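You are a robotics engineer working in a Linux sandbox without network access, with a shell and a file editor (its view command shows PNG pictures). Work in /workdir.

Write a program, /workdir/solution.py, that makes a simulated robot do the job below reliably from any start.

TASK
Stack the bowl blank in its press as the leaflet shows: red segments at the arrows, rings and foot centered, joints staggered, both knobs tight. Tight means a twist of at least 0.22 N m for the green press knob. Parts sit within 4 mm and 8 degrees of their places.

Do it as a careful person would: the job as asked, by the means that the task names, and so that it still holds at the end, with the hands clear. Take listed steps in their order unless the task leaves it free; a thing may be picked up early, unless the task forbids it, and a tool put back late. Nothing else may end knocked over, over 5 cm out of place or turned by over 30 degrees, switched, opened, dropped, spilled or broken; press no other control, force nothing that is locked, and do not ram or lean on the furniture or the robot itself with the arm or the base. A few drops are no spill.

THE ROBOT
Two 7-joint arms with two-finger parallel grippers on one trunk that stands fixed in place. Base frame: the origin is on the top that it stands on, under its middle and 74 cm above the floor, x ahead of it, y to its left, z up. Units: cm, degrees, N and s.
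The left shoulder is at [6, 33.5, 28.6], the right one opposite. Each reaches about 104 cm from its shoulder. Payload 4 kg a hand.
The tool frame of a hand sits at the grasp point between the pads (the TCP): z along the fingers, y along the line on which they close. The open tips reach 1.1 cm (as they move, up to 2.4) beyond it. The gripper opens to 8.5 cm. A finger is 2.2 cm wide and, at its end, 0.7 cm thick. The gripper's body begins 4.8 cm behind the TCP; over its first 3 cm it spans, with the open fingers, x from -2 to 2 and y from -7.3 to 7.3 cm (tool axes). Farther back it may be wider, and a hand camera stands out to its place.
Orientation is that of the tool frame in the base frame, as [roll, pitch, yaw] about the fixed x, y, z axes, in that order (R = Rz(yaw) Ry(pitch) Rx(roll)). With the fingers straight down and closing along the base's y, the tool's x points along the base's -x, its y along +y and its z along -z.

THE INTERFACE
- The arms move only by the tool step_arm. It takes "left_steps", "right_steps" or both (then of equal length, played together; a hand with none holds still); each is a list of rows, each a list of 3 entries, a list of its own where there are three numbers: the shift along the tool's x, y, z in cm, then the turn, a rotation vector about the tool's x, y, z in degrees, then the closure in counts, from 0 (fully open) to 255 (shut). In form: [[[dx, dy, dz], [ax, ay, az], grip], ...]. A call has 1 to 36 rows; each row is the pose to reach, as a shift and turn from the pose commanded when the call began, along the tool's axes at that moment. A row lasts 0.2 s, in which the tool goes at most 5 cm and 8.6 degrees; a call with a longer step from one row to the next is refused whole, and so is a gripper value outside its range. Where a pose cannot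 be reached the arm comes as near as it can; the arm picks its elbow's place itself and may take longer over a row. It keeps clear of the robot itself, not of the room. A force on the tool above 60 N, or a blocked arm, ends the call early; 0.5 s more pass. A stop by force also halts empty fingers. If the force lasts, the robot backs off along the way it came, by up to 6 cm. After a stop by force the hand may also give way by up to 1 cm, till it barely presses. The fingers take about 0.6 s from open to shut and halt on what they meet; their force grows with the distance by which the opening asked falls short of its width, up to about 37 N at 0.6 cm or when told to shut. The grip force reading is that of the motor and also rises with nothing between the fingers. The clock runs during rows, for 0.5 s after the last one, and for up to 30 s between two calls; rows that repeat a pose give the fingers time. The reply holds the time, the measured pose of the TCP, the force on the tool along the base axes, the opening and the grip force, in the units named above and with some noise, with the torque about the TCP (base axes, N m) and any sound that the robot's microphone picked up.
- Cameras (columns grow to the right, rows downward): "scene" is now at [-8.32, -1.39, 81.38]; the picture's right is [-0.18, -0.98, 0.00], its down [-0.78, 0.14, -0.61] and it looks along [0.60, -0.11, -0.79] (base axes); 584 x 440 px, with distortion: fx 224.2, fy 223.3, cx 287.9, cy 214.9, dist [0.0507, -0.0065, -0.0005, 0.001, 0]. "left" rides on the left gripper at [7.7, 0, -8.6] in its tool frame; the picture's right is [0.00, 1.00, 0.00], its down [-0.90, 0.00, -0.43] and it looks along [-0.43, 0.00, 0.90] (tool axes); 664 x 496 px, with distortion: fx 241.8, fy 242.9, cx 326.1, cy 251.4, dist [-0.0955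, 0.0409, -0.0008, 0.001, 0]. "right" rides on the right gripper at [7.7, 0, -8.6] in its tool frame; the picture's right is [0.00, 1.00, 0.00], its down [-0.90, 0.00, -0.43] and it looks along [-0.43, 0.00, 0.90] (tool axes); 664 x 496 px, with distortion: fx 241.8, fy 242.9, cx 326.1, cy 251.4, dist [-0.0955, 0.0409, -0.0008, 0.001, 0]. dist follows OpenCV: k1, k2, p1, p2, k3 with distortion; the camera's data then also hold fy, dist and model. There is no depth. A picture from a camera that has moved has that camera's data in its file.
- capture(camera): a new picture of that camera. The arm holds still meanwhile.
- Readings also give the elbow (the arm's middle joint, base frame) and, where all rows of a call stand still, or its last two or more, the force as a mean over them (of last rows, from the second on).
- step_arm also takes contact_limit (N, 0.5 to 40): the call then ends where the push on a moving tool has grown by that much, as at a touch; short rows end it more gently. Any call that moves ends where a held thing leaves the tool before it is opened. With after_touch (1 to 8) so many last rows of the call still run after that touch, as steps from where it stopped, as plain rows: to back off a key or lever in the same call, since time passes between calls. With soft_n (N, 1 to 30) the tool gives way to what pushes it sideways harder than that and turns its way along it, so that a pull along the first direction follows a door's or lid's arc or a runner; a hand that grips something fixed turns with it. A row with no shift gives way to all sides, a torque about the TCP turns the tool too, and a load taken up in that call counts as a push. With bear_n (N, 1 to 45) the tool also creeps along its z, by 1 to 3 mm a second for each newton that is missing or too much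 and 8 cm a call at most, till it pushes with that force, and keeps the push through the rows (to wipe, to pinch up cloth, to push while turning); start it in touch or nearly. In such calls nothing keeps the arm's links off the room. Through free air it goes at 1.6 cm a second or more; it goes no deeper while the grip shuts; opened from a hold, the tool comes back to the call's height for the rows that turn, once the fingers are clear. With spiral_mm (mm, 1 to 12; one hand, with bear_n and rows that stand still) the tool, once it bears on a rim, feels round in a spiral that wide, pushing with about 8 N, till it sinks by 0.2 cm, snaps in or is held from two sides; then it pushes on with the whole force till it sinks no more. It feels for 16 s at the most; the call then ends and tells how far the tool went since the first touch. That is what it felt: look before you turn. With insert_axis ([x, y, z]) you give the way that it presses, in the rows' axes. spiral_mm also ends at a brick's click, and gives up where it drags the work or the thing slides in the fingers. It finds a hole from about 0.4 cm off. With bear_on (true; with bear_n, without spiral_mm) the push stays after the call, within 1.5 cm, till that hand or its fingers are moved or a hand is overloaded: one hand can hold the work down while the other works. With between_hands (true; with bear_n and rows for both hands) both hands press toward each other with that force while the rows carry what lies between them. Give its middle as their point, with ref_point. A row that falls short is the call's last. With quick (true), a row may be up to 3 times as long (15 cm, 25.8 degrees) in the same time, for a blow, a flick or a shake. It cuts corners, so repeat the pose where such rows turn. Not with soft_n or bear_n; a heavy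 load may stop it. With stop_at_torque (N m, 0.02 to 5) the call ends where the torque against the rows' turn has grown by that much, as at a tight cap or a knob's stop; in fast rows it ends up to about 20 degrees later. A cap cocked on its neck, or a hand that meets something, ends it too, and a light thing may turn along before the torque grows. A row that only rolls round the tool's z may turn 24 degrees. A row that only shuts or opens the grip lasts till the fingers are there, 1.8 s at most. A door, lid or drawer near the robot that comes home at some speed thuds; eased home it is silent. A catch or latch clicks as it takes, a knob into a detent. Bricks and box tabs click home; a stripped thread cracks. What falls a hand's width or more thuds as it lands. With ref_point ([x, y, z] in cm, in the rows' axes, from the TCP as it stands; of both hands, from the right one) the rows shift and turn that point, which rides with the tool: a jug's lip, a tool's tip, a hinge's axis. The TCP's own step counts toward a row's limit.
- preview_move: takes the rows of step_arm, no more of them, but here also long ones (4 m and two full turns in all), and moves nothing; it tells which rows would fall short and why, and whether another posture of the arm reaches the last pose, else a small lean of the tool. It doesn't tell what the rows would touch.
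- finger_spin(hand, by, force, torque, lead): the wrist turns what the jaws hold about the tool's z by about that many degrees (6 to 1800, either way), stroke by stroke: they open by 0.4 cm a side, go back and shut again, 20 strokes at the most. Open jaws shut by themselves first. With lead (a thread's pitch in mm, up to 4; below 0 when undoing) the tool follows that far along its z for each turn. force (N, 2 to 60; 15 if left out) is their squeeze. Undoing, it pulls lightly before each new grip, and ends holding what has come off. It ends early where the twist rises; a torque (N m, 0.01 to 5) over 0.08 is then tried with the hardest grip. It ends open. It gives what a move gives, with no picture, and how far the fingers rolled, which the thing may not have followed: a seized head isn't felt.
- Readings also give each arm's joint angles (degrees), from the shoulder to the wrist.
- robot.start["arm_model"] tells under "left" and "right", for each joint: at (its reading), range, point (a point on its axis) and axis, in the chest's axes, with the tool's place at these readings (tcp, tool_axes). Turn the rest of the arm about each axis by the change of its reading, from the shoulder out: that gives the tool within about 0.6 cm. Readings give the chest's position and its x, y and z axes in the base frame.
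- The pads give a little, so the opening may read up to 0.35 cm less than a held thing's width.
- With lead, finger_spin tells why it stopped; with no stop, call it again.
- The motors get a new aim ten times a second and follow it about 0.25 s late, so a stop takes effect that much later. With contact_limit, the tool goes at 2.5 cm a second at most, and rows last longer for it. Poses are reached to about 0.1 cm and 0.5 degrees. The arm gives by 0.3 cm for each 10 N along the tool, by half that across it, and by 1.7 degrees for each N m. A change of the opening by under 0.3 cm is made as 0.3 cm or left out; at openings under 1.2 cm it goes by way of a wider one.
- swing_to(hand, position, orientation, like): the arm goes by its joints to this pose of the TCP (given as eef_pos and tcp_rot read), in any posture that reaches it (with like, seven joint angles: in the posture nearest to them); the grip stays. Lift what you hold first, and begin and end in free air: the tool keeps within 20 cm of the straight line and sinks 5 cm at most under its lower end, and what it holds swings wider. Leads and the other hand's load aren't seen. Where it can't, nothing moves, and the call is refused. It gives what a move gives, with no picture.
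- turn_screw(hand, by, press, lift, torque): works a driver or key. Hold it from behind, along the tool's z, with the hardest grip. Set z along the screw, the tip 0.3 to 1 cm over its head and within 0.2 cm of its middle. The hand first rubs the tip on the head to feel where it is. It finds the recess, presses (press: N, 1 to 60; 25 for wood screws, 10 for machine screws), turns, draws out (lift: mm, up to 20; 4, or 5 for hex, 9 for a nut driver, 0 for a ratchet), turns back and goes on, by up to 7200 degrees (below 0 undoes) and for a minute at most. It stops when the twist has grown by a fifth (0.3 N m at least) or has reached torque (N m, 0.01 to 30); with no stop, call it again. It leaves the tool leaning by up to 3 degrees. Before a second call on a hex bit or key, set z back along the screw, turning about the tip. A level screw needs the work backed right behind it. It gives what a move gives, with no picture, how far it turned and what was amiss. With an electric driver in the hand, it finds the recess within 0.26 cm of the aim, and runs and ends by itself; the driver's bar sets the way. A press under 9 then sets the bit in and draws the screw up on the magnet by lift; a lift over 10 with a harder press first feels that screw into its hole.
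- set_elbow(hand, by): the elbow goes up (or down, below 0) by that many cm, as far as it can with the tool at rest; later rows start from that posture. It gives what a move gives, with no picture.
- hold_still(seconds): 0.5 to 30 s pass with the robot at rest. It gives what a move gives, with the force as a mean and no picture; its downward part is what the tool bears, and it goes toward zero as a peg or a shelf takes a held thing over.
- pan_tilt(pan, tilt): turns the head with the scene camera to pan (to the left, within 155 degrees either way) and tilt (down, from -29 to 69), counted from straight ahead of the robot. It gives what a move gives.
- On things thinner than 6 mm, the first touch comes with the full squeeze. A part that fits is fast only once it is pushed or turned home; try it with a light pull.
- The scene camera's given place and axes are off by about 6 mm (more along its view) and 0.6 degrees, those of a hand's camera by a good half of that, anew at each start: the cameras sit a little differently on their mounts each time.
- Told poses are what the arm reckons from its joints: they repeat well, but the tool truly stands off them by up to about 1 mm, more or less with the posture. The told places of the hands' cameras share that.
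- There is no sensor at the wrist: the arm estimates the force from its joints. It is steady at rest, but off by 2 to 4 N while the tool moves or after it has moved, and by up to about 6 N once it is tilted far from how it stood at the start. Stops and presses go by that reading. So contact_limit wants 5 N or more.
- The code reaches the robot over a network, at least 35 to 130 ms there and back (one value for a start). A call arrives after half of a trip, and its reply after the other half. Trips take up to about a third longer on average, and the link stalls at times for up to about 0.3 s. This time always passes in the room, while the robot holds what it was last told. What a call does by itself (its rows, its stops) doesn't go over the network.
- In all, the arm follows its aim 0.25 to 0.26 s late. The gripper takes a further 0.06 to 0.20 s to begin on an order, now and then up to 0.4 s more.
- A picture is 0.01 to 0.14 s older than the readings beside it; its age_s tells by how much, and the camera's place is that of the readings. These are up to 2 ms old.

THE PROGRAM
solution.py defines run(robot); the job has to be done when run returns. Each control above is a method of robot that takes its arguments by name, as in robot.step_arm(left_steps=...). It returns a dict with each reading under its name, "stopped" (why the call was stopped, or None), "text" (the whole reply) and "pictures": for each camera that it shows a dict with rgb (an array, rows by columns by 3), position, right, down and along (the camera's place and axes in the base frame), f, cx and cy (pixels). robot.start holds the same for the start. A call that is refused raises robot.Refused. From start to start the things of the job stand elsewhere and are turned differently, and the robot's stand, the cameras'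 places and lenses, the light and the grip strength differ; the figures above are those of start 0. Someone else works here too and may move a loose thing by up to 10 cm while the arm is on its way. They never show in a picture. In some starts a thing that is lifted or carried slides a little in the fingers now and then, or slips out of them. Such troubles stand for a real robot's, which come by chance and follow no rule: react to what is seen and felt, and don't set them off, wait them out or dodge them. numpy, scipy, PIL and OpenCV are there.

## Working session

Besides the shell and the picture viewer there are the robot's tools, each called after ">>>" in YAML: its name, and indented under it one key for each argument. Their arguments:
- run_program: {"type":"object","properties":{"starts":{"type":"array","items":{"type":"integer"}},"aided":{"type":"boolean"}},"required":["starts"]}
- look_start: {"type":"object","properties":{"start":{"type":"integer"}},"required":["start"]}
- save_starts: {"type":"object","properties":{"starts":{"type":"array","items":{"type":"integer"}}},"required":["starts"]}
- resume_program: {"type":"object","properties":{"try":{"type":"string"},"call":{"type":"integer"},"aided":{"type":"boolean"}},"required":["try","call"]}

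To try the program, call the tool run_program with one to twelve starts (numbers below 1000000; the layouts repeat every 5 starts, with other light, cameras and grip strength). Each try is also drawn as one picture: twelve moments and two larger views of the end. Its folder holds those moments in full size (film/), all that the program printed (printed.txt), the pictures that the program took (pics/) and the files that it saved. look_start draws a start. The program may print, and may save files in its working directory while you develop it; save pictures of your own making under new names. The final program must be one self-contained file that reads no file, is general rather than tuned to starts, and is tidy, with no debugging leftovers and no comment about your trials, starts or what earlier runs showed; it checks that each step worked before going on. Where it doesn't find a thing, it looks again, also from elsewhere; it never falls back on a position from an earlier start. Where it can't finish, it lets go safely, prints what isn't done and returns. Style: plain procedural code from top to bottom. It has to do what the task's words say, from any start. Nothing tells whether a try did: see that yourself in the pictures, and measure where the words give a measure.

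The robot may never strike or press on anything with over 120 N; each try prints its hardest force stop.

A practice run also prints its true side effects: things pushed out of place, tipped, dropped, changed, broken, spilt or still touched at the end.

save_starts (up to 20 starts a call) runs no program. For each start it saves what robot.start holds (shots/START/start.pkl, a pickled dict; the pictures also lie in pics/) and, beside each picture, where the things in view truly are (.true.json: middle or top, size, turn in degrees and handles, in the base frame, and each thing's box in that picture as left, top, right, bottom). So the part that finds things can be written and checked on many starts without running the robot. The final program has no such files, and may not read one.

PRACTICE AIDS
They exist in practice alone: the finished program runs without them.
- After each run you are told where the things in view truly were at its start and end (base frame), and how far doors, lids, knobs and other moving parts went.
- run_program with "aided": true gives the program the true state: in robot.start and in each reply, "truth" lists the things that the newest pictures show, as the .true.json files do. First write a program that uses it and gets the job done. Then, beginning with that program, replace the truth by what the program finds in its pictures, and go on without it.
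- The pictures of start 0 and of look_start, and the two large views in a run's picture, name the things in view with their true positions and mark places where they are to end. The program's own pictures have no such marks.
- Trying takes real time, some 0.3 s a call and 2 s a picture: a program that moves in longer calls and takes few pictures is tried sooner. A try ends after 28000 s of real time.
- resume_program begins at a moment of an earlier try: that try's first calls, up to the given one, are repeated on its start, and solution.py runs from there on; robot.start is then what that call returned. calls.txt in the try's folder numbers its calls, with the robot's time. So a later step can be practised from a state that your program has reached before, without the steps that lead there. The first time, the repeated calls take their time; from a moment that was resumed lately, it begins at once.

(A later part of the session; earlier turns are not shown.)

```bash
cd /workdir; for s in 1 2 4 6 7; do echo == $s; awk '/PLAN knob/{f=1} f' runs/016_start$s/log.txt | grep -E "knob|stopped|NOTE" | sed -E 's/ j \[.*el [0-9.]+//' | cut -c1-200; done
```

```text
== 1
[334 549s] PLAN knob (7.66 -19.00 0.90 | yaw 44.3 lean 0.0) seat (-11.50 0.00 12.90 | yaw 0.0 lean 0.0) ('left', 0, 0) cost 0.2 1.1
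[336 556s] pick knob (7.67 -19.07 0.91 | yaw 44.9 lean 0.0) 0.98 moved [ 0.01 -0.07  0.01]
[341 564s] NOTE slid knob 0.92 [ 0.15  0.03 -0.18] [ 0.04  0.97 -0.02]
[341 564s] held knob (32.36 -4.04 18.38 | yaw 41.8 lean 0.9) 0.92 change [ 0.2  -0.03  0.18] [ 0.04 -0.97  0.02]
[343 566s] held knob (32.36 -4.12 14.77 | yaw 41.9 lean 0.1) 0.84 change [-0. -0. -0.] [-0.   -0.04  0.07]
[345 570s]   move l [32.12 -4.19 15.93] h41 err [ 0.01 -0.01  0.47 -0.08  0.11  0.26] F [ 1.8 -0.4  0.9] w 3.76 {'contact_limit': 6} stopped in row 10 (left hand): the force on the tool changed by as 
[345 570s] knob touch -0.33
[347 576s] knob pull 0.00
[350 578s] knob seen (-11.53 -0.03 13.67 | yaw 19.8 lean 0.2) 0.89
[391 655s] knob seen (-11.50 -0.03 13.23 | yaw -2.6 lean 0.6) 0.89
[417 699s] knob seen (-11.53 -0.00 12.99 | yaw 37.1 lean 0.2) 0.87
[423 708s] knob seen (-11.53 -0.01 12.89 | yaw 57.2 lean 0.3) 0.90
[428 710s] PLAN knob (13.06 -13.48 0.90 | yaw 165.1 lean 0.0) seat (11.50 0.00 12.90 | yaw 60.0 lean 0.0) ('left', 0, 0) cost 0.1 2.7
[430 714s] pick knob (13.20 -13.45 0.90 | yaw 164.5 lean 0.0) 0.71 moved [0.14 0.03 0.  ]
[436 730s] NOTE slid knob 0.72 [-0.    0.03 -0.16] [-0.09 -0.51  0.16]
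[436 730s] held knob (49.45 11.13 18.36 | yaw 101.4 lean 0.8) 0.72 change [-0.03 -0.03  0.16] [-0.09  0.51 -0.16]
[438 731s] held knob (49.34 11.15 14.72 | yaw 101.2 lean 0.1) 0.81 change [-0. -0.  0.] [-0.04  0.04 -0.26]
[440 735s]   move l [49.32 11.1  15.94] h102 err [ 0.04  0.01  0.44 -0.29  0.16  0.15] F [-0.4  0.7  1.1] w 3.76 {'contact_limit': 6} stopped in row 11 (left hand): the force on the tool changed by as
[440 735s] knob touch -0.36
[442 741s] knob pull 0.01
[445 743s] knob seen (11.49 -0.08 13.66 | yaw 80.0 lean 1.0) 0.87
[486 815s] knob seen (11.51 -0.01 13.25 | yaw 119.3 lean 0.6) 0.88
[506 849s]   move l [49.33 11.1  15.79] h-119 err [ 0.02  0.02  0.06 -0.15 -0.29 96.49] F [0.1 2.3 1.7] w 3.76 {'stop_at_torque': 0.45} stopped in row 6 (left hand): the torque grew by the amount aske
[508 850s] knob seen (11.50 -0.08 13.10 | yaw 56.2 lean 0.5) 0.85
[512 855s]   move l [49.45 11.09 15.84] h-122 err [ -0.03   0.05   0.06  -0.35  -0.19 153.85] F [1.5 3.7 0.3] w 3.81 {'stop_at_torque': 0.45} stopped in row 2 (left hand): the torque grew by the amoun
[514 856s] knob seen (11.53 -0.07 13.07 | yaw 50.1 lean 0.8) 0.84
[518 860s]   move l [49.45 11.14 15.82] h-128 err [  0.03  -0.01   0.1   -0.13  -0.34 122.45] F [1.7 0.4 0.7] w 3.76 {'stop_at_torque': 0.45} stopped in row 4 (left hand): the torque grew by the amoun
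[520 861s] knob seen (11.50 -0.03 13.05 | yaw 72.4 lean 0.4) 0.88
[524 866s]   move l [49.41 11.14 15.82] h-106 err [  0.02   0.01   0.09  -0.46   0.06 156.69] F [ 1.6 -0.3 -0.6] w 3.76 {'stop_at_torque': 0.45} stopped in row 2 (left hand): the torque grew by the am
== 2
[395 596s] PLAN knob (8.44 -19.93 0.90 | yaw 43.3 lean 0.0) seat (-11.50 0.00 12.90 | yaw 0.0 lean 0.0) ('left', 0, 0) cost 0.2 1.1
[397 602s] pick knob (8.42 -19.91 0.91 | yaw 43.9 lean 0.0) 0.98 moved [-0.02  0.01  0.01]
[402 610s] held knob (35.09 -6.41 18.14 | yaw 43.8 lean 0.2) 0.86 change [-0.09 -0.01  0.01] [0.   0.02 0.01]
[404 612s] held knob (35.21 -6.28 14.75 | yaw 43.3 lean 0.1) 0.81 change [-0.01 -0.    0.01] [-0.01  0.07 -0.01]
[406 615s]   move l [35.25 -6.28 16.08] h43 err [ 0.02 -0.    0.78 -0.04  0.16 -0.08] F [-2.7 -0.7  1.4] w 3.76 {'contact_limit': 6} stopped in row 8 (left hand): the force on the tool changed by as m
[406 615s] knob touch -0.02
[406 615s] NOTE put failed knob (0, 0)
[408 616s] held knob (35.21 -6.36 14.74 | yaw 43.3 lean 0.0) 0.85 change [ 0.01 -0.    0.01] [-0.    0.06 -0.01]
[410 620s]   move l [35.28 -6.21 16.07] h43 err [ 0.02 -0.04  0.82  0.21 -0.08 -0.  ] F [-1.8 -0.9  0.4] w 3.76 {'contact_limit': 6} stopped in row 9 (left hand): the force on the tool changed by as m
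[410 620s] knob touch 0.02
[410 620s] NOTE put failed knob (0.1, 0)
[412 621s] held knob (35.22 -6.24 14.69 | yaw 43.4 lean 0.4) 0.88 change [ 0.01 -0.    0.01] [-0.    0.04  0.  ]
[414 624s]   move l [35.15 -6.33 16.07] h43 err [-0.03 -0.04  0.32  0.09  0.01 -0.14] F [-2.  -0.7  0.4] w 3.76 {'contact_limit': 6} stopped in row 10 (left hand): the force on the tool changed by as 
[414 624s] knob touch -0.48
[416 630s] knob pull 0.01
[419 633s] knob seen (-11.53 -0.00 13.70 | yaw 20.4 lean 0.2) 0.86
[460 706s] knob seen (-11.54 -0.01 13.25 | yaw 0.2 lean 0.2) 0.83
[486 753s] knob seen (-11.54 0.01 12.98 | yaw 40.3 lean 0.1) 0.78
[492 762s] knob seen (-11.57 0.01 12.93 | yaw -0.4 lean 0.1) 0.81
[495 764s] PLAN knob (14.12 -14.55 0.90 | yaw 163.6 lean 0.0) seat (11.50 0.00 12.90 | yaw 0.0 lean 0.0) ('left', 0, 0) cost 0.1 0.8
[497 768s] pick knob (14.08 -14.50 0.90 | yaw 164.1 lean 0.1) 0.82 moved [-0.05  0.05 -0.  ]
[503 783s] held knob (51.68 9.33 18.13 | yaw 43.2 lean 0.0) 0.81 change [-0.13 -0.    0.01] [ 0.02 -0.02  0.03]
[505 784s] NOTE slid knob 0.91 [ 0.16 -0.   -0.22] [-0.1   2.3   0.01]
[505 784s] held knob (52.10 9.69 14.92 | yaw 43.3 lean 2.3) 0.91 change [ 0.28 -0.    0.22] [-0.1  -2.3  -0.01]
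[507 786s] held knob (51.91 9.45 14.77 | yaw 43.2 lean 0.5) 0.85 change [-0. -0. -0.] [-0.05  0.   -0.02]
[509 790s]   move l [51.81  9.41 15.87] h44 err [ 0.03  0.04  0.48  0.18 -0.11  0.05] F [-0.9  0.3  2.3] w 3.76 {'contact_limit': 6} stopped in row 11 (left hand): the force on the tool changed by as 
[509 790s] knob touch -0.32
[511 796s] knob pull 0.00
[514 798s] knob seen (11.53 -0.00 13.69 | yaw 20.1 lean 0.2) 0.90
[555 870s] knob seen (11.49 0.01 13.27 | yaw 59.2 lean 0.1) 0.88
[574 906s]   move l [51.79  9.41 15.82] h-117 err [ -0.02   0.05   0.03   0.09  -0.21 102.58] F [-1.3  0.9  0.9] w 3.76 {'stop_at_torque': 0.45} stopped in row 5 (left hand): the torque grew by the am
[576 907s] knob seen (11.49 -0.01 13.04 | yaw 1.6 lean 0.4) 0.86
[580 913s]   move l [51.87  9.4  15.79] h-115 err [ -0.03   0.04   0.05   0.15  -0.1  110.25] F [-3.7  0.7  1.8] w 3.76 {'stop_at_torque': 0.45} stopped in row 5 (left hand): the torque grew by the am
[582 914s] knob seen (11.48 -0.03 13.00 | yaw 12.2 lean 0.8) 0.89
[586 918s]   move l [51.91  9.41 15.73] h-104 err [ -0.03   0.03   0.09   0.17   0.4  157.58] F [-3.   0.2  0.7] w 3.76 {'stop_at_torque': 0.45} stopped in row 2 (left hand): the torque grew by the am
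[588 920s] knob seen (11.49 0.00 13.01 | yaw 10.4 lean 0.3) 0.88
[592 923s]   move l [51.89  9.44 15.76] h-106 err [  0.     0.02   0.08   0.11   0.4  155.44] F [-1.1 -1.1  1.4] w 3.76 {'stop_at_torque': 0.45} stopped in row 2 (left hand): the torque grew by the am
== 4
[348 543s] PLAN knob (7.75 -19.20 0.90 | yaw 45.7 lean 0.0) seat (-11.50 0.00 12.90 | yaw 0.0 lean 0.0) ('left', 0, 0) cost 0.2 1.0
[350 550s] pick knob (7.74 -19.20 0.91 | yaw 45.3 lean 0.0) 0.94 moved [-0.01 -0.    0.01]
[355 558s] held knob (34.39 -4.34 18.20 | yaw 42.7 lean 0.4) 0.81 change [-0.09 -0.01  0.01] [-0.01 -0.04 -0.05]
[357 560s] held knob (34.35 -4.22 14.74 | yaw 42.7 lean 0.1) 0.78 change [ 0.   -0.    0.01] [-0.02  0.02 -0.05]
[359 564s]   move l [34.39 -4.19 16.08] h43 err [-0.09 -0.07  0.37 -0.11  0.19 -0.2 ] F [ 0.1 -0.4  3.7] w 3.76 {'contact_limit': 6} stopped in row 12 (left hand): the force on the tool changed by as 
[359 564s] knob touch -0.43
[361 570s] knob pull 0.00
[364 571s] knob seen (-11.55 0.03 13.72 | yaw 20.5 lean 0.1) 0.94
[405 648s] knob seen (-11.58 0.05 13.28 | yaw 0.1 lean 0.1) 0.88
[436 705s] knob seen (-11.56 0.05 12.97 | yaw 0.1 lean 0.1) 0.91
[442 715s] knob seen (-11.57 0.01 12.90 | yaw 19.7 lean 0.1) 0.97
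[445 718s] PLAN knob (13.28 -13.55 0.90 | yaw 165.0 lean 0.0) seat (11.50 0.00 12.90 | yaw 0.0 lean 0.0) ('left', 0, 0) cost 0.2 0.9
[447 723s] pick knob (13.29 -13.61 0.89 | yaw 165.2 lean 0.1) 0.82 moved [ 0.   -0.07 -0.01]
[453 739s] NOTE slid knob 0.88 [-0.01  0.02 -0.28] [ 0.15  1.23 -0.08]
[453 739s] held knob (51.15 11.32 18.52 | yaw 43.0 lean 1.3) 0.88 change [ 0.04 -0.01  0.28] [ 0.15 -1.23  0.08]
[455 741s] held knob (51.14 11.29 14.70 | yaw 43.0 lean 0.2) 0.87 change [-0. -0.  0.] [0.01 0.   0.05]
[457 745s]   move l [51.17 11.25 15.81] h43 err [ 0.04  0.07  0.53  0.09 -0.3   0.27] F [ 1.9 -0.4  2.2] w 3.76 {'contact_limit': 6} stopped in row 12 (left hand): the force on the tool changed by as 
[457 745s] knob touch -0.27
[459 751s] knob pull 0.00
[462 752s] knob seen (11.49 0.04 13.74 | yaw 20.1 lean 0.3) 0.94
[503 828s] knob seen (11.51 0.02 13.28 | yaw -0.4 lean 0.0) 0.84
[512 847s]   move l [51.2  11.25 15.96] h-98 err [ 0.01  0.03  0.03  0.17 -0.04 65.13] F [1.  0.4 1.1] w 3.76 {'stop_at_torque': 0.45} stopped in row 8 (left hand): the torque grew by the amount asked
[514 848s] knob seen (11.50 -0.02 13.23 | yaw 45.1 lean 0.4) 0.89
[518 856s]   move l [51.26 11.24 15.96] h-132 err [-0.02  0.01  0.04 -0.15 -0.25 73.42] F [ 0.5 -0.1  1.9] w 3.76 {'stop_at_torque': 0.45} stopped in row 7 (left hand): the torque grew by the amount a
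[520 857s] knob seen (11.47 -0.00 13.19 | yaw 19.0 lean 0.4) 0.88
[524 863s]   move l [51.23 11.22 15.92] h-98 err [ -0.04   0.02   0.05   0.37   0.27 154.7 ] F [2.4 2.  1.5] w 3.76 {'stop_at_torque': 0.45} stopped in row 2 (left hand): the torque grew by the amount
[526 864s] knob seen (11.54 0.02 13.14 | yaw 14.4 lean 0.5) 0.85
[530 868s]   move l [51.27 11.31 15.91] h-102 err [ -0.05   0.04   0.08   0.52   0.19 155.64] F [1.  1.1 1.6] w 3.76 {'stop_at_torque': 0.45} stopped in row 2 (left hand): the torque grew by the amoun
== 6
[490 712s] PLAN knob (7.62 -18.83 0.90 | yaw 44.9 lean 0.0) seat (-11.50 0.00 12.90 | yaw 0.0 lean 0.0) ('left', 0, 0) cost 0.2 1.0
[492 719s] pick knob (7.75 -19.02 0.91 | yaw 44.7 lean 0.0) 0.98 moved [ 0.13 -0.19  0.01]
[497 727s] held knob (32.17 -4.12 18.15 | yaw 41.3 lean 0.2) 0.86 change [-0.07 -0.01  0.01] [ 0.01  0.02 -0.  ]
[499 730s] held knob (32.47 -4.07 14.70 | yaw 41.2 lean 0.2) 0.86 change [ 0.   -0.    0.01] [-0.01 -0.02 -0.07]
[501 733s]   move l [32.41 -4.06 16.08] h41 err [-0.09 -0.09  0.37 -0.23  0.01 -0.02] F [ 0.6 -0.8 -0.7] w 3.74 {'contact_limit': 6} stopped in row 10 (left hand): the force on the tool changed by as 
[501 733s] knob touch -0.43
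[503 739s] knob pull 0.00
[506 742s] knob seen (-11.56 -0.01 13.66 | yaw 20.0 lean 0.2) 0.92
[547 814s] knob seen (-11.60 -0.01 13.24 | yaw -0.9 lean 0.1) 0.82
[573 859s] knob seen (-11.55 0.03 12.93 | yaw 38.6 lean 0.2) 0.88
[580 862s] PLAN knob (13.17 -13.37 0.90 | yaw 164.2 lean 0.0) seat (11.50 0.00 12.90 | yaw -60.0 lean 0.0) ('left', 0, 0) cost 0.1 3.8
[582 866s] pick knob (13.24 -13.53 0.89 | yaw 164.0 lean 0.1) 0.76 moved [ 0.07 -0.17 -0.01]
[588 878s] NOTE slid knob 0.86 [ 0.09  0.01 -0.21] [-0.06  0.86  0.04]
[588 878s] held knob (49.64 10.97 18.38 | yaw -18.7 lean 0.9) 0.86 change [ 0.14 -0.01  0.21] [-0.06 -0.86 -0.04]
[590 880s] held knob (49.54 11.18 14.79 | yaw -18.8 lean 0.3) 0.91 change [ 0. -0. -0.] [-0.03 -0.02 -0.08]
[592 884s]   move l [49.36 11.17 15.9 ] h-19 err [ 0.04  0.02  0.46  0.21 -0.06 -0.05] F [ 0.9 -2.1  1.1] w 3.74 {'contact_limit': 6} stopped in row 12 (left hand): the force on the tool changed by as
[592 884s] knob touch -0.34
[594 890s] knob pull 0.00
[597 892s] knob seen (11.48 -0.01 13.68 | yaw -40.0 lean 0.3) 0.94
[638 967s] knob seen (11.50 -0.01 13.26 | yaw -59.8 lean 0.2) 0.87
[662 1014s]   move l [49.45 11.18 15.77] h-98 err [-0.03  0.04 -0.    0.07 -0.21 61.44] F [ 0.  -1.4 -1.4] w 3.74 {'stop_at_torque': 0.45} stopped in row 8 (left hand): the torque grew by the amount a
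[664 1015s] knob seen (11.50 -0.06 13.00 | yaw -18.8 lean 0.7) 0.89
[668 1019s]   move l [49.51 11.17 15.76] h-137 err [ -0.     0.03   0.08  -0.12  -0.46 133.89] F [ 1.1  1.3 -1. ] w 3.74 {'stop_at_torque': 0.45} stopped in row 3 (left hand): the torque grew by the a
[670 1020s] knob seen (11.48 -0.02 12.99 | yaw -44.9 lean 0.5) 0.88
[674 1024s]   move l [49.51 11.2  15.76] h-103 err [ -0.06   0.06  -0.04  -0.32  -0.44 157.65] F [-0.8  2.1  1.1] w 3.74 {'stop_at_torque': 0.45} stopped in row 2 (left hand): the torque grew by the a
[676 1026s] knob seen (11.49 0.01 13.00 | yaw -46.9 lean 0.4) 0.90
[680 1029s]   move l [49.45 11.29 15.75] h-105 err [ -0.03   0.02   0.08  -0.22   0.04 157.51] F [ 1.2 -0.4 -0.7] w 3.74 {'stop_at_torque': 0.45} stopped in row 2 (left hand): the torque grew by the a
== 7
[372 579s] PLAN knob (8.50 -20.00 0.90 | yaw 43.5 lean 0.0) seat (-11.50 0.00 12.90 | yaw 0.0 lean 0.0) ('left', 0, 0) cost 0.2 1.1
[374 586s] pick knob (8.48 -19.99 0.90 | yaw 44.1 lean 0.0) 0.98 moved [-0.02  0.01  0.  ]
[379 594s] NOTE slid knob 0.89 [ 0.08  0.01 -0.24] [-0.13  1.91  0.06]
[379 594s] held knob (35.35 -6.27 18.43 | yaw 43.6 lean 2.0) 0.89 change [ 0.17 -0.02  0.24] [-0.13 -1.91 -0.06]
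[381 595s] held knob (35.26 -6.28 14.76 | yaw 43.6 lean 0.2) 0.88 change [-0.   -0.01  0.  ] [-0.05  0.01 -0.05]
[383 599s]   move l [35.15 -6.4  15.86] h44 err [-0.    0.03  0.52  0.35 -0.18  0.07] F [ 0.8  0.  -0.7] w 3.76 {'contact_limit': 6} stopped in row 11 (left hand): the force on the tool changed by as 
[383 599s] knob touch -0.28
[385 605s] knob pull 0.00
[388 608s] knob seen (-11.52 0.01 13.69 | yaw 20.5 lean 0.1) 0.93
[429 685s] knob seen (-11.54 0.03 13.25 | yaw 58.2 lean 0.2) 0.83
[460 741s] knob seen (-11.52 0.04 12.93 | yaw -1.3 lean 0.2) 0.87
[465 744s] PLAN knob (14.15 -14.56 0.90 | yaw 163.4 lean 0.0) seat (11.50 0.00 12.90 | yaw 60.0 lean 0.0) ('left', 0, 0) cost 0.1 2.8
[467 748s] pick knob (14.15 -14.53 0.90 | yaw 163.6 lean 0.1) 0.82 moved [-0.    0.03 -0.  ]
[473 764s] held knob (51.80 9.36 18.12 | yaw 103.3 lean 0.1) 0.70 change [-0.09 -0.01  0.01] [-0.02  0.02 -0.01]
[475 766s] held knob (51.85 9.46 14.80 | yaw 103.3 lean 0.1) 0.77 change [-0.01  0.01  0.01] [-0.    0.06 -0.05]
[477 770s]   move l [51.81  9.53 16.08] h103 err [-0.02  0.02  0.26 -0.26  0.35  0.1 ] F [-0.5 -2.1  1.3] w 3.76 {'contact_limit': 6} stopped in row 12 (left hand): the force on the tool changed by as
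[477 770s] knob touch -0.54
[479 776s] knob pull 0.01
[482 778s] knob seen (11.52 0.01 13.61 | yaw 79.8 lean 1.0) 0.80
[523 858s] knob seen (11.52 0.04 13.25 | yaw 59.8 lean 0.2) 0.90
[542 896s]   move l [52.07  9.3  15.81] h-118 err [ 0.04  0.02  0.01  0.05 -0.21 79.23] F [ 1.1  0.7 -0.9] w 3.76 {'stop_at_torque': 0.45} stopped in row 7 (left hand): the torque grew by the amount a
[544 897s] knob seen (11.48 -0.00 13.03 | yaw 100.0 lean 0.6) 0.81
[548 902s]   move l [52.14  9.26 15.78] h-137 err [ -0.03   0.03   0.1   -0.07  -0.31 148.63] F [-1.6  2.7 -2. ] w 3.8 {'stop_at_torque': 0.45} stopped in row 3 (left hand): the torque grew by the amo
[550 903s] knob seen (11.48 -0.00 13.02 | yaw 88.1 lean 0.2) 0.91
[554 909s]   move l [52.18  9.28 15.8 ] h-89 err [ -0.12   0.13   0.06  -0.23  -0.21 137.15] F [-0.7  2.2 -1.2] w 3.8 {'stop_at_torque': 0.45} stopped in row 3 (left hand): the torque grew by the amou
[556 910s] knob seen (11.50 -0.01 13.03 | yaw 65.2 lean 0.3) 0.86
[560 915s]   move l [52.1   9.38 15.78] h-112 err [  0.01   0.06   0.1    0.32  -0.33 152.61] F [-3.7  1.7  2.8] w 3.8 {'stop_at_torque': 0.45} stopped in row 2 (left hand): the torque grew by the amo
```

```bash
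cd /workdir; ls runs/016_start4 | head -40; cat runs/016_start4/printed.txt | tail -40; grep -n "PLACED" runs/016_start*/log.txt | grep -E "ring|foot|bar"
```

```text
calls.txt
film
film.png
log.txt
pics
printed.txt
solution.py
state_041.pkl
state_057.pkl
state_072.pkl
state_101.pkl
state_118.pkl
state_145.pkl
state_164.pkl
state_181.pkl
state_200.pkl
state_224.pkl
state_248.pkl
state_277.pkl
state_292.pkl
state_307.pkl
state_322.pkl
state_337.pkl
state_444.pkl
PLACED red segment 1.00 error [ 0.01 -0.    0.04] [-0.67  0.23 -0.17]
PLACED red segment 0.98 error [ 0.02  0.03 -0.12] [0.39 0.17 0.59]
PLACED red segment 1.00 error [-0.02 -0.01 -0.04] [ 0.2   0.1  -1.29]
NOTE slid dark segment 0.96 [-0.5   0.02  0.52] [-0.01  4.76  0.03]
PLACED dark segment 0.89 error [-0.02 -0.04  0.05] [-0.06 -0.1   0.64]
NOTE slid dark segment 0.97 [ 0.05 -0.   -0.04] [-0.01 -1.28  0.04]
PLACED dark segment 0.92 error [0.04 0.05 0.04] [ 0.23 -0.95  1.27]
NOTE LOST dark segment (18.21 -21.18 16.08 | yaw 49.5 lean 170.1) .58]
chest axes: [[1.0, 0.0, 0.0], [0.0, 1.0, 0.0], [0.0, 0.0, 1.0]]
head pan, tilt: [-3.7, 62.1]
stopped in row 4 (left hand): the held thing left the tool; the commanded pose is now the measured one
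PLACED dark segment 0.98 error [-0.04 -0.03 -0.04] [-0.6  -0.39  0.44]
PLACED pale segment 1.00 error [0.05 0.06 0.13] [ 0.09 -0.03 -0.15]
PLACED pale segment 1.00 error [ 0.04 -0.06 -0.02] [ 0.35  0.05 -0.25]
PLACED pale segment 1.00 error [-0.03 -0.    0.08] [ 0.02 -0.08  0.2 ]
PLACED pale segment 1.00 error [-0.02 -0.11  0.14] [ 0.34 -0.09 -0.64]
NOTE slid pale segment 0.97 [ 0.05 -0.01 -0.08] [ 0.05 -1.03 -0.1 ]
PLACED pale segment 1.00 error [ 0.02 -0.04  0.08] [ 0.2  -0.27 -0.12]
NOTE put failed pale segment (0, 0)
NOTE put failed pale segment (0.1, 0)
PLACED pale segment 1.00 error [-0.    0.02  0.03] [ 0.1  -0.24  0.33]
PLACED large ring 0.96 error [-0.01  0.01  0.09] [ 0.13  0.32 -0.16]
NOTE slid small ring 0.99 [ 0.1  -0.07 -0.06] [-0.05 -0.17 -0.13]
PLACED small ring 1.00 error [-0.06 -0.07  0.1 ] [0.14 0.16 0.4 ]
PLACED foot 0.91 error [ 0.06 -0.03  0.04] [ 0.08 -0.15 -0.  ]
PLACED bar 0.97 error [ 0.04 -0.03  0.02] [-0.76  0.22  0.28]
NOTE slid knob 0.88 [-0.01  0.02 -0.28] [ 0.15  1.23 -0.08]
Not finished: a knob does not run down its rod.
runs/016_start1/log.txt:474:[278 472s] PLACED large ring 0.95 error [0.02 0.04 0.05] [-0.04  0.12 -0.31]
runs/016_start1/log.txt:503:[293 491s] PLACED small ring 0.97 error [-0.05 -0.01  0.06] [ 0.09  0.14 -0.31]
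runs/016_start1/log.txt:530:[308 507s] PLACED foot 0.92 error [0.04 0.   0.02] [ 0.03 -0.1  -0.  ]
runs/016_start1/log.txt:557:[323 536s] PLACED bar 0.99 error [ 0.02 -0.    0.03] [ 0.05  0.01 -0.09]
runs/016_start2/log.txt:584:[329 501s] PLACED large ring 0.95 error [-0.05 -0.02  0.08] [-0.03  0.18  0.14]
runs/016_start2/log.txt:611:[344 520s] PLACED small ring 1.00 error [-0.02  0.01  0.07] [-0.03  0.28  0.24]
runs/016_start2/log.txt:638:[359 536s] PLACED foot 0.97 error [ 0.01 -0.01  0.03] [-0.06 -0.2   0.  ]
runs/016_start2/log.txt:678:[384 583s] PLACED bar 0.89 error [ 0.06  0.02 -0.07] [ 0.52 -0.12  0.06]
runs/016_start4/log.txt:506:[292 468s] PLACED large ring 0.96 error [-0.01  0.01  0.09] [ 0.13  0.32 -0.16]
runs/016_start4/log.txt:535:[307 486s] PLACED small ring 1.00 error [-0.06 -0.07  0.1 ] [0.14 0.16 0.4 ]
runs/016_start4/log.txt:562:[322 502s] PLACED foot 0.91 error [ 0.06 -0.03  0.04] [ 0.08 -0.15 -0.  ]
runs/016_start4/log.txt:589:[337 529s] PLACED bar 0.97 error [ 0.04 -0.03  0.02] [-0.76  0.22  0.28]
runs/016_start6/log.txt:694:[429 619s] PLACED large ring 0.96 error [-0.02  0.04  0.07] [-0.05  0.23  0.48]
runs/016_start6/log.txt:723:[444 638s] PLACED small ring 1.00 error [-0.02 -0.06  0.09] [-0.02  0.22  0.07]
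runs/016_start6/log.txt:750:[459 657s] PLACED foot 0.95 error [-0.06 -0.01  0.01] [-0.16 -0.32 -0.  ]
runs/016_start6/log.txt:790:[484 706s] PLACED bar 0.95 error [0.06 0.04 0.01] [ 0.25 -0.2   0.12]
runs/016_start7/log.txt:526:[306 482s] PLACED large ring 0.94 error [-0.08  0.02  0.06] [-0.4  -0.02  0.22]
runs/016_start7/log.txt:553:[321 501s] PLACED small ring 0.99 error [0.08 0.03 0.05] [-0.02  0.03  0.24]
runs/016_start7/log.txt:580:[336 518s] PLACED foot 0.96 error [-0.07  0.06  0.03] [ 0.03 -0.25  0.  ]
runs/016_start7/log.txt:620:[361 567s] PLACED bar 1.00 error [ 0.04  0.01 -0.02] [-0.25 -0.03  0.14]
```

```bash
cd /workdir; grep -vE "offset|  move|elbow" runs/016_start3/log.txt | cut -c1-260 | tail -90
```

```text
[26 83s] found red segment (23.10 -25.62 0.88 | yaw 135.3 lean 0.1) [0.92 0.95 1.   0.95]
[28 92s] PLAN red segment (23.10 -25.62 0.90 | yaw 135.3 lean 0.0) seat (-5.74 3.31 2.10 | yaw 150.0 lean 0.0) ('left', 90, 30) cost 1.1 0.8
[31 102s] look left 31 3.9
[31 102s] pick red segment (23.07 -25.63 0.90 | yaw 134.8 lean 0.0) 1.00 moved [-0.02 -0.02  0.  ]
[36 110s] look left 36 2.4
[36 110s] slide? 0.83 0.98
[36 110s] NOTE slid red segment 0.98 [ 0.1   0.04 -0.1 ] [ 0.01 -4.71  0.06]
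[36 110s] held red segment (35.98 2.32 17.73 | yaw -169.5 lean 4.6) 0.98 change [ 0.04 -0.25  0.09] [-4.71  0.04 -0.04]
[36 110s] press (42.72 3.16 0.02 | yaw 40.2 lean 0.0) 1.00
[38 113s] look left 38 2.4
[38 113s] held red segment (36.20 1.99 3.45 | yaw -169.8 lean 0.0) 0.93 change [-0.01  0.01  0.  ] [-0.   -0.    0.12]
[38 113s] press (42.76 3.10 0.18 | yaw 40.5 lean 0.2) 0.97
[40 116s] lowered: gap 0.10
[43 118s] look left 43 3.3
[43 118s] press (42.78 3.06 0.15 | yaw 40.3 lean 0.1) 0.96
[43 118s] PLACED red segment 0.96 error [-0.04  0.01  0.14] [-0.33  0.08 -1.32]
[44 118s] PLAN red segment (27.85 -11.54 0.90 | yaw 135.7 lean 0.0) seat (5.74 3.31 2.10 | yaw 30.0 lean 0.0) ('left', -90, 20) cost 0.3 0.1
[47 127s] look left 47 3.8
[47 127s] pick red segment (27.85 -11.54 0.90 | yaw 136.3 lean 0.0) 1.00 moved [ 0.01 -0.   -0.  ]
[52 135s] look left 52 2.4
[52 135s] held red segment (45.08 9.40 17.55 | yaw 70.6 lean 0.3) 0.97 change [-0.01  0.03  0.  ] [-0.03  0.01  0.01]
[52 135s] press (42.75 3.18 -0.01 | yaw 40.3 lean 0.1) 0.99
[54 137s] look left 54 2.4
[54 137s] held red segment (44.96 9.35 3.36 | yaw 70.7 lean 0.1) 1.00 change [-0.01  0.    0.  ] [-0.02  0.    0.12]
[54 137s] press (42.62 3.10 0.01 | yaw 40.3 lean 0.2) 0.90
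[56 140s] lowered: gap 0.01
[59 142s] look left 59 3.3
[59 142s] press (42.61 3.11 0.01 | yaw 40.3 lean 0.1) 0.97
[59 142s] PLACED red segment 0.96 error [ 0.01  0.05 -0.09] [ 1.03  0.11 -0.59]
[60 142s] PLAN red segment (32.39 -25.55 0.90 | yaw -46.9 lean 0.0) seat (-0.00 -6.63 2.10 | yaw -90.0 lean 0.0) ('left', -90, 30) cost 0.4 0.2
[62 150s] look left 62 3.8
[62 150s] pick red segment (32.57 -25.53 0.90 | yaw -46.7 lean 0.0) 1.00 moved [0.18 0.02 0.  ]
[67 158s] look left 67 2.4
[67 158s] slide? 0.88 0.98
[67 158s] held red segment (46.95 -1.79 17.53 | yaw -49.6 lean 0.2) 0.88 change [-0.05  0.1   0.  ] [-0.02 -0.02  0.09]
[67 158s] press (42.77 3.24 -0.01 | yaw 40.5 lean 0.0) 0.96
[69 160s] look left 69 2.4
[69 160s] held red segment (47.05 -1.85 3.32 | yaw -49.6 lean 0.3) 0.98 change [-0.01  0.01  0.  ] [-0. -0. -0.]
[69 160s] press (42.76 3.26 0.05 | yaw 40.5 lean 0.2) 0.93
[71 163s] lowered: gap -0.02
[74 165s] look left 74 3.3
[74 165s] press (42.78 3.25 0.07 | yaw 40.5 lean 0.1) 0.93
[74 165s] PLACED red segment 0.91 error [ 0.06 -0.02  0.14] [ 0.68 -0.1  -1.27]
[75 165s]   preview left hand would fall short: row 5, 6, 7, 8, 9, 10 (row 5: joint 6, 7 at its end (1 is at the shoulder); short by 0.1 cm and 33.0 degrees; another posture of the arm reaches the last pose)
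[76 165s]   preview left hand would fall short: row 5, 6, 7 (row 5: joint 6, 7 at its end (1 is at the shoulder); short by 0.1 cm and 33.0 degrees; another posture of the arm reaches the last pose)
[79 175s] PLAN dark segment (17.23 8.59 0.90 | yaw 121.3 lean 0.0) seat (-5.74 -3.32 2.10 | yaw -150.0 lean 0.0) ('right', -90, 30) cost 0.1 0.4
[81 182s] look right 81 3.9
[81 182s] pick dark segment (17.21 8.48 0.90 | yaw 122.1 lean 0.0) 0.36 moved [-0.03 -0.11  0.  ]
[81 182s] NOTE not there dark segment 0.36
[83 190s] PLAN dark segment (32.55 -16.23 0.90 | yaw 138.6 lean 0.0) seat (-5.74 -3.32 2.10 | yaw -150.0 lean 0.0) ('left', 90, 0) cost 0.3 0.1
[86 198s] look left 86 3.8
[86 198s] pick dark segment (32.54 -16.14 0.90 | yaw 142.8 lean 0.0) 0.33 moved [-0.01  0.08  0.  ]
[86 198s] NOTE not there dark segment 0.33
[89 202s] look left 89 3.8
[91 203s] look left 91 3.8
[94 208s] look left 94 3.8
[96 209s] look left 96 3.8
[99 213s] look left 99 3.8
[101 214s] look left 101 3.8
[101 214s] found dark segment (29.49 -11.76 0.90 | yaw 141.3 lean 0.0) [1.   1.   0.96]
[101 214s] found pale segment (47.10 6.94 2.10 | yaw 40.6 lean 0.0) [0.47 0.89 0.94]
[102 214s] PLAN dark segment (29.49 -11.76 0.90 | yaw 141.3 lean 0.0) seat (-5.74 -3.32 2.10 | yaw -150.0 lean 0.0) ('left', 90, 0) cost 0.2 0.1
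[104 221s] look left 104 3.8
[104 221s] pick dark segment (29.47 -11.65 0.90 | yaw 141.4 lean 0.1) 1.00 moved [-0.02  0.11  0.  ]
[109 230s] look left 109 2.4
[109 230s] held dark segment (40.52 -3.06 17.76 | yaw -109.7 lean 0.2) 0.92 change [ 0.03 -0.05  0.01] [-0.08 -0.   -0.22]
[109 230s] press (42.78 3.17 -0.00 | yaw 40.3 lean 0.1) 0.99
[111 232s] look left 111 2.4
[111 232s] held dark segment (40.59 -3.01 3.42 | yaw -109.9 lean 0.2) 0.97 change [-0.01 -0.    0.  ] [-0.07 -0.   -0.13]
[111 232s] press (42.73 3.16 0.05 | yaw 40.3 lean 0.1) 0.93
[113 235s] lowered: gap -0.11
[116 237s] look left 116 3.3
[116 237s] press (42.72 3.15 0.02 | yaw 40.3 lean 0.2) 0.99
[116 237s] PLACED dark segment 0.89 error [-0.03  0.06  0.01] [-0.2  -0.89  0.79]
[117 237s] PLAN dark segment (27.55 -30.47 0.90 | yaw 131.3 lean 0.0) seat (0.00 6.63 2.10 | yaw 90.0 lean 0.0) ('left', 90, 30) cost 0.8 0.2
[119 244s] look left 119 3.8
[119 244s] pick dark segment (27.55 -30.54 0.90 | yaw 131.0 lean 0.0) 0.69 moved [ 0.   -0.07  0.  ]
[124 252s] look left 124 2.4
[124 252s] slide? 0.49 0.96
[124 252s] NOTE slid dark segment 0.96 [-0.58 -0.04 -0.02] [ 0.03  2.21 -0.09]
[124 252s] held dark segment (38.71 8.49 17.33 | yaw 130.3 lean 2.2) 0.96 change [-0.04 -0.39 -0.24] [ 2.21 -0.02  0.1 ]
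[124 252s] press (42.83 3.15 0.07 | yaw 40.4 lean 0.1) 0.96
[126 254s] look left 126 2.4
[126 254s] slide? 0.90 0.96
[126 254s] held dark segment (38.56 8.08 3.34 | yaw 130.4 lean 0.3) 0.90 change [-0.03  0.    0.  ] [-0.   -0.01  0.07]
[126 254s] press (42.82 3.18 0.11 | yaw 40.4 lean 0.3) 0.94
[128 258s] lowered: gap -0.27
[131 260s] look left 131 3.3
[131 260s] press (42.79 3.18 0.10 | yaw 40.4 lean 0.2) 0.95
[131 260s] PLACED dark segment 0.96 error [0.   0.07 0.17] [-0.51 -0.12  0.17]
```

```bash
cd /workdir; grep -E "found|PLAN|preview|NOTE|swing|calib|tint" runs/016_start3/log.txt | cut -c1-260; tail -15 runs/016_start3/log.txt | cut -c1-250; ls shots | head -40
```

```text
[10 21s] calibrated left (42.71 3.16 -0.00 | yaw 40.3 lean 0.0) 0.9847715736040609 [-0.23  0.35  0.08] [ 0.15 -0.01  0.25]
[10 21s] tint [ 0.   -0.03 -0.09]
[19 41s] calibrated right (42.71 3.25 -0.02 | yaw 40.5 lean 0.0) 0.9877175025588536 [ 0.03  0.29 -0.12] [ 0.1  -0.04 -0.36]
[19 41s] tint [ 0.02 -0.02  0.12]
[19 41s] found foot (20.11 -6.79 0.87 | yaw -3.9 lean 0.0) [0.97 0.93 0.96 0.94 0.94]
[19 41s] found large ring (67.29 15.34 0.95 | yaw 8.4 lean 0.3) [0.99 0.98 0.99 0.98 0.98 0.97 0.98 0.97]
[19 41s] found small ring (57.36 27.80 0.99 | yaw 18.2 lean 0.3) [0.99 0.99 0.96 0.95 0.95 0.97]
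[19 41s] found pale segment (23.15 -16.26 0.92 | yaw -44.3 lean 0.1) [1.   0.97 0.98]
[19 41s] found pale segment (27.67 -20.97 0.96 | yaw -46.7 lean 0.1) [0.98 0.98 0.97 0.89 0.96]
[19 41s] found pale segment (37.15 -20.80 0.90 | yaw 138.6 lean 0.0) [1.   0.99 1.   0.99 0.99 0.86 0.99 0.98]
[19 41s] found dark segment (32.55 -16.23 0.87 | yaw 138.6 lean 0.1) [0.97 0.99 0.97 0.99 0.9  1.   0.97 0.95 0.97]
[19 41s] found dark segment (27.55 -30.47 0.95 | yaw 131.3 lean 0.0) [0.99 0.95]
[19 41s] found dark segment (17.23 8.59 0.85 | yaw 121.3 lean 0.0) [0.8  0.8  0.65 0.69]
[19 41s] found red segment (27.85 -11.54 0.87 | yaw 135.7 lean 0.0) [0.96 0.96 0.92 0.99 1.  ]
[19 41s] found red segment (32.39 -25.55 0.85 | yaw -46.9 lean 0.1) [1.   1.   1.   1.   0.99 0.97 0.97]
[26 83s] found pale segment (18.35 -30.36 0.93 | yaw -40.9 lean 0.1) [0.92 1.   0.96]
[26 83s] found pale segment (13.67 -25.68 0.93 | yaw -48.8 lean 0.1) [0.67 0.98 1.  ]
[26 83s] found pale segment (23.04 -35.06 0.91 | yaw -42.0 lean 0.1) [0.95 0.97]
[26 83s] found dark segment (18.44 -20.89 0.89 | yaw 139.4 lean 0.0) [0.98 0.95 1.   1.  ]
[26 83s] found red segment (23.10 -25.62 0.88 | yaw 135.3 lean 0.1) [0.92 0.95 1.   0.95]
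[28 92s] PLAN red segment (23.10 -25.62 0.90 | yaw 135.3 lean 0.0) seat (-5.74 3.31 2.10 | yaw 150.0 lean 0.0) ('left', 90, 30) cost 1.1 0.8
[36 110s] NOTE slid red segment 0.98 [ 0.1   0.04 -0.1 ] [ 0.01 -4.71  0.06]
[44 118s] PLAN red segment (27.85 -11.54 0.90 | yaw 135.7 lean 0.0) seat (5.74 3.31 2.10 | yaw 30.0 lean 0.0) ('left', -90, 20) cost 0.3 0.1
[60 142s] PLAN red segment (32.39 -25.55 0.90 | yaw -46.9 lean 0.0) seat (-0.00 -6.63 2.10 | yaw -90.0 lean 0.0) ('left', -90, 30) cost 0.4 0.2
[75 165s]   preview left hand would fall short: row 5, 6, 7, 8, 9, 10 (row 5: joint 6, 7 at its end (1 is at the shoulder); short by 0.1 cm and 33.0 degrees; another posture of the arm reaches the last pose)
[76 165s]   preview left hand would fall short: row 5, 6, 7 (row 5: joint 6, 7 at its end (1 is at the shoulder); short by 0.1 cm and 33.0 degrees; another posture of the arm reaches the last pose)
[79 175s] PLAN dark segment (17.23 8.59 0.90 | yaw 121.3 lean 0.0) seat (-5.74 -3.32 2.10 | yaw -150.0 lean 0.0) ('right', -90, 30) cost 0.1 0.4
[81 182s] NOTE not there dark segment 0.36
[83 190s] PLAN dark segment (32.55 -16.23 0.90 | yaw 138.6 lean 0.0) seat (-5.74 -3.32 2.10 | yaw -150.0 lean 0.0) ('left', 90, 0) cost 0.3 0.1
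[86 198s] NOTE not there dark segment 0.33
[101 214s] found dark segment (29.49 -11.76 0.90 | yaw 141.3 lean 0.0) [1.   1.   0.96]
[101 214s] found pale segment (47.10 6.94 2.10 | yaw 40.6 lean 0.0) [0.47 0.89 0.94]
[102 214s] PLAN dark segment (29.49 -11.76 0.90 | yaw 141.3 lean 0.0) seat (-5.74 -3.32 2.10 | yaw -150.0 lean 0.0) ('left', 90, 0) cost 0.2 0.1
[117 237s] PLAN dark segment (27.55 -30.47 0.90 | yaw 131.3 lean 0.0) seat (0.00 6.63 2.10 | yaw 90.0 lean 0.0) ('left', 90, 30) cost 0.8 0.2
[124 252s] NOTE slid dark segment 0.96 [-0.58 -0.04 -0.02] [ 0.03  2.21 -0.09]
[126 254s] offset [-0.02 -0.07  0.03]
[126 254s] look left 126 2.4
[126 254s] slide? 0.90 0.96
[126 254s] held dark segment (38.56 8.08 3.34 | yaw 130.4 lean 0.3) 0.90 change [-0.03  0.    0.  ] [-0.   -0.01  0.07]
[126 254s] press (42.82 3.18 0.11 | yaw 40.4 lean 0.3) 0.94
[127 256s]   move l [38.59  8.4   6.76] h-140 err [ 0.07  0.   -0.03 -0.25  0.2   0.03] F [1.8 0.4 0. ] w 2.4 j [ -9.  52. -46. 102.  12.  49. 104.] el 54.7   
[128 258s]   move l [38.59  8.4   5.54] h-140 err [ 0.05 -0.02  0.05 -0.19  0.25 -0.02] F [-1.   0.4  2.6] w 2.4 j [ -8.  54. -45. 102.  12.  47. 104.] el 54.0 {'contact_limit': 7}  
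[128 258s] lowered: gap -0.27
[129 259s]   move l [38.59  8.4   5.54] h-140 err [ 0.04 -0.01 -0.06  0.07  0.08  0.03] F [-1.5  0.3  0.2] w 3.33 j [ -8.  53. -45. 102.  13.  47. 104.] el 53.99   
[130 260s]   move l [38.59  8.4   9.96] h-140 err [-0.01  0.03 -0.    0.07 -0.05  0.08] F [-0.7 -1.1 -0.4] w 3.33 j [-10.  49. -48. 101.  10.  52. 104.] el 56.61   
[131 260s] offset [-0.04 -0.05  0.01]
[131 260s] look left 131 3.3
[131 260s] press (42.79 3.18 0.10 | yaw 40.4 lean 0.2) 0.95
[131 260s] PLACED dark segment 0.96 error [0.   0.07 0.17] [-0.51 -0.12  0.17]
[132 268s]   move l [51.18 45.52 32.  ] h15 err [ 0.06 -0.06 -0.04  0.1   0.03 -0.1 ] F [ 2.3  0.4 -1.8] w 3.33 j [-25.  23. -15.  76.   6.  82.  -4.] el 67.41   
0
1
10
11
12
13
14
17
18
19
2
3
4
6
7
8
9
```

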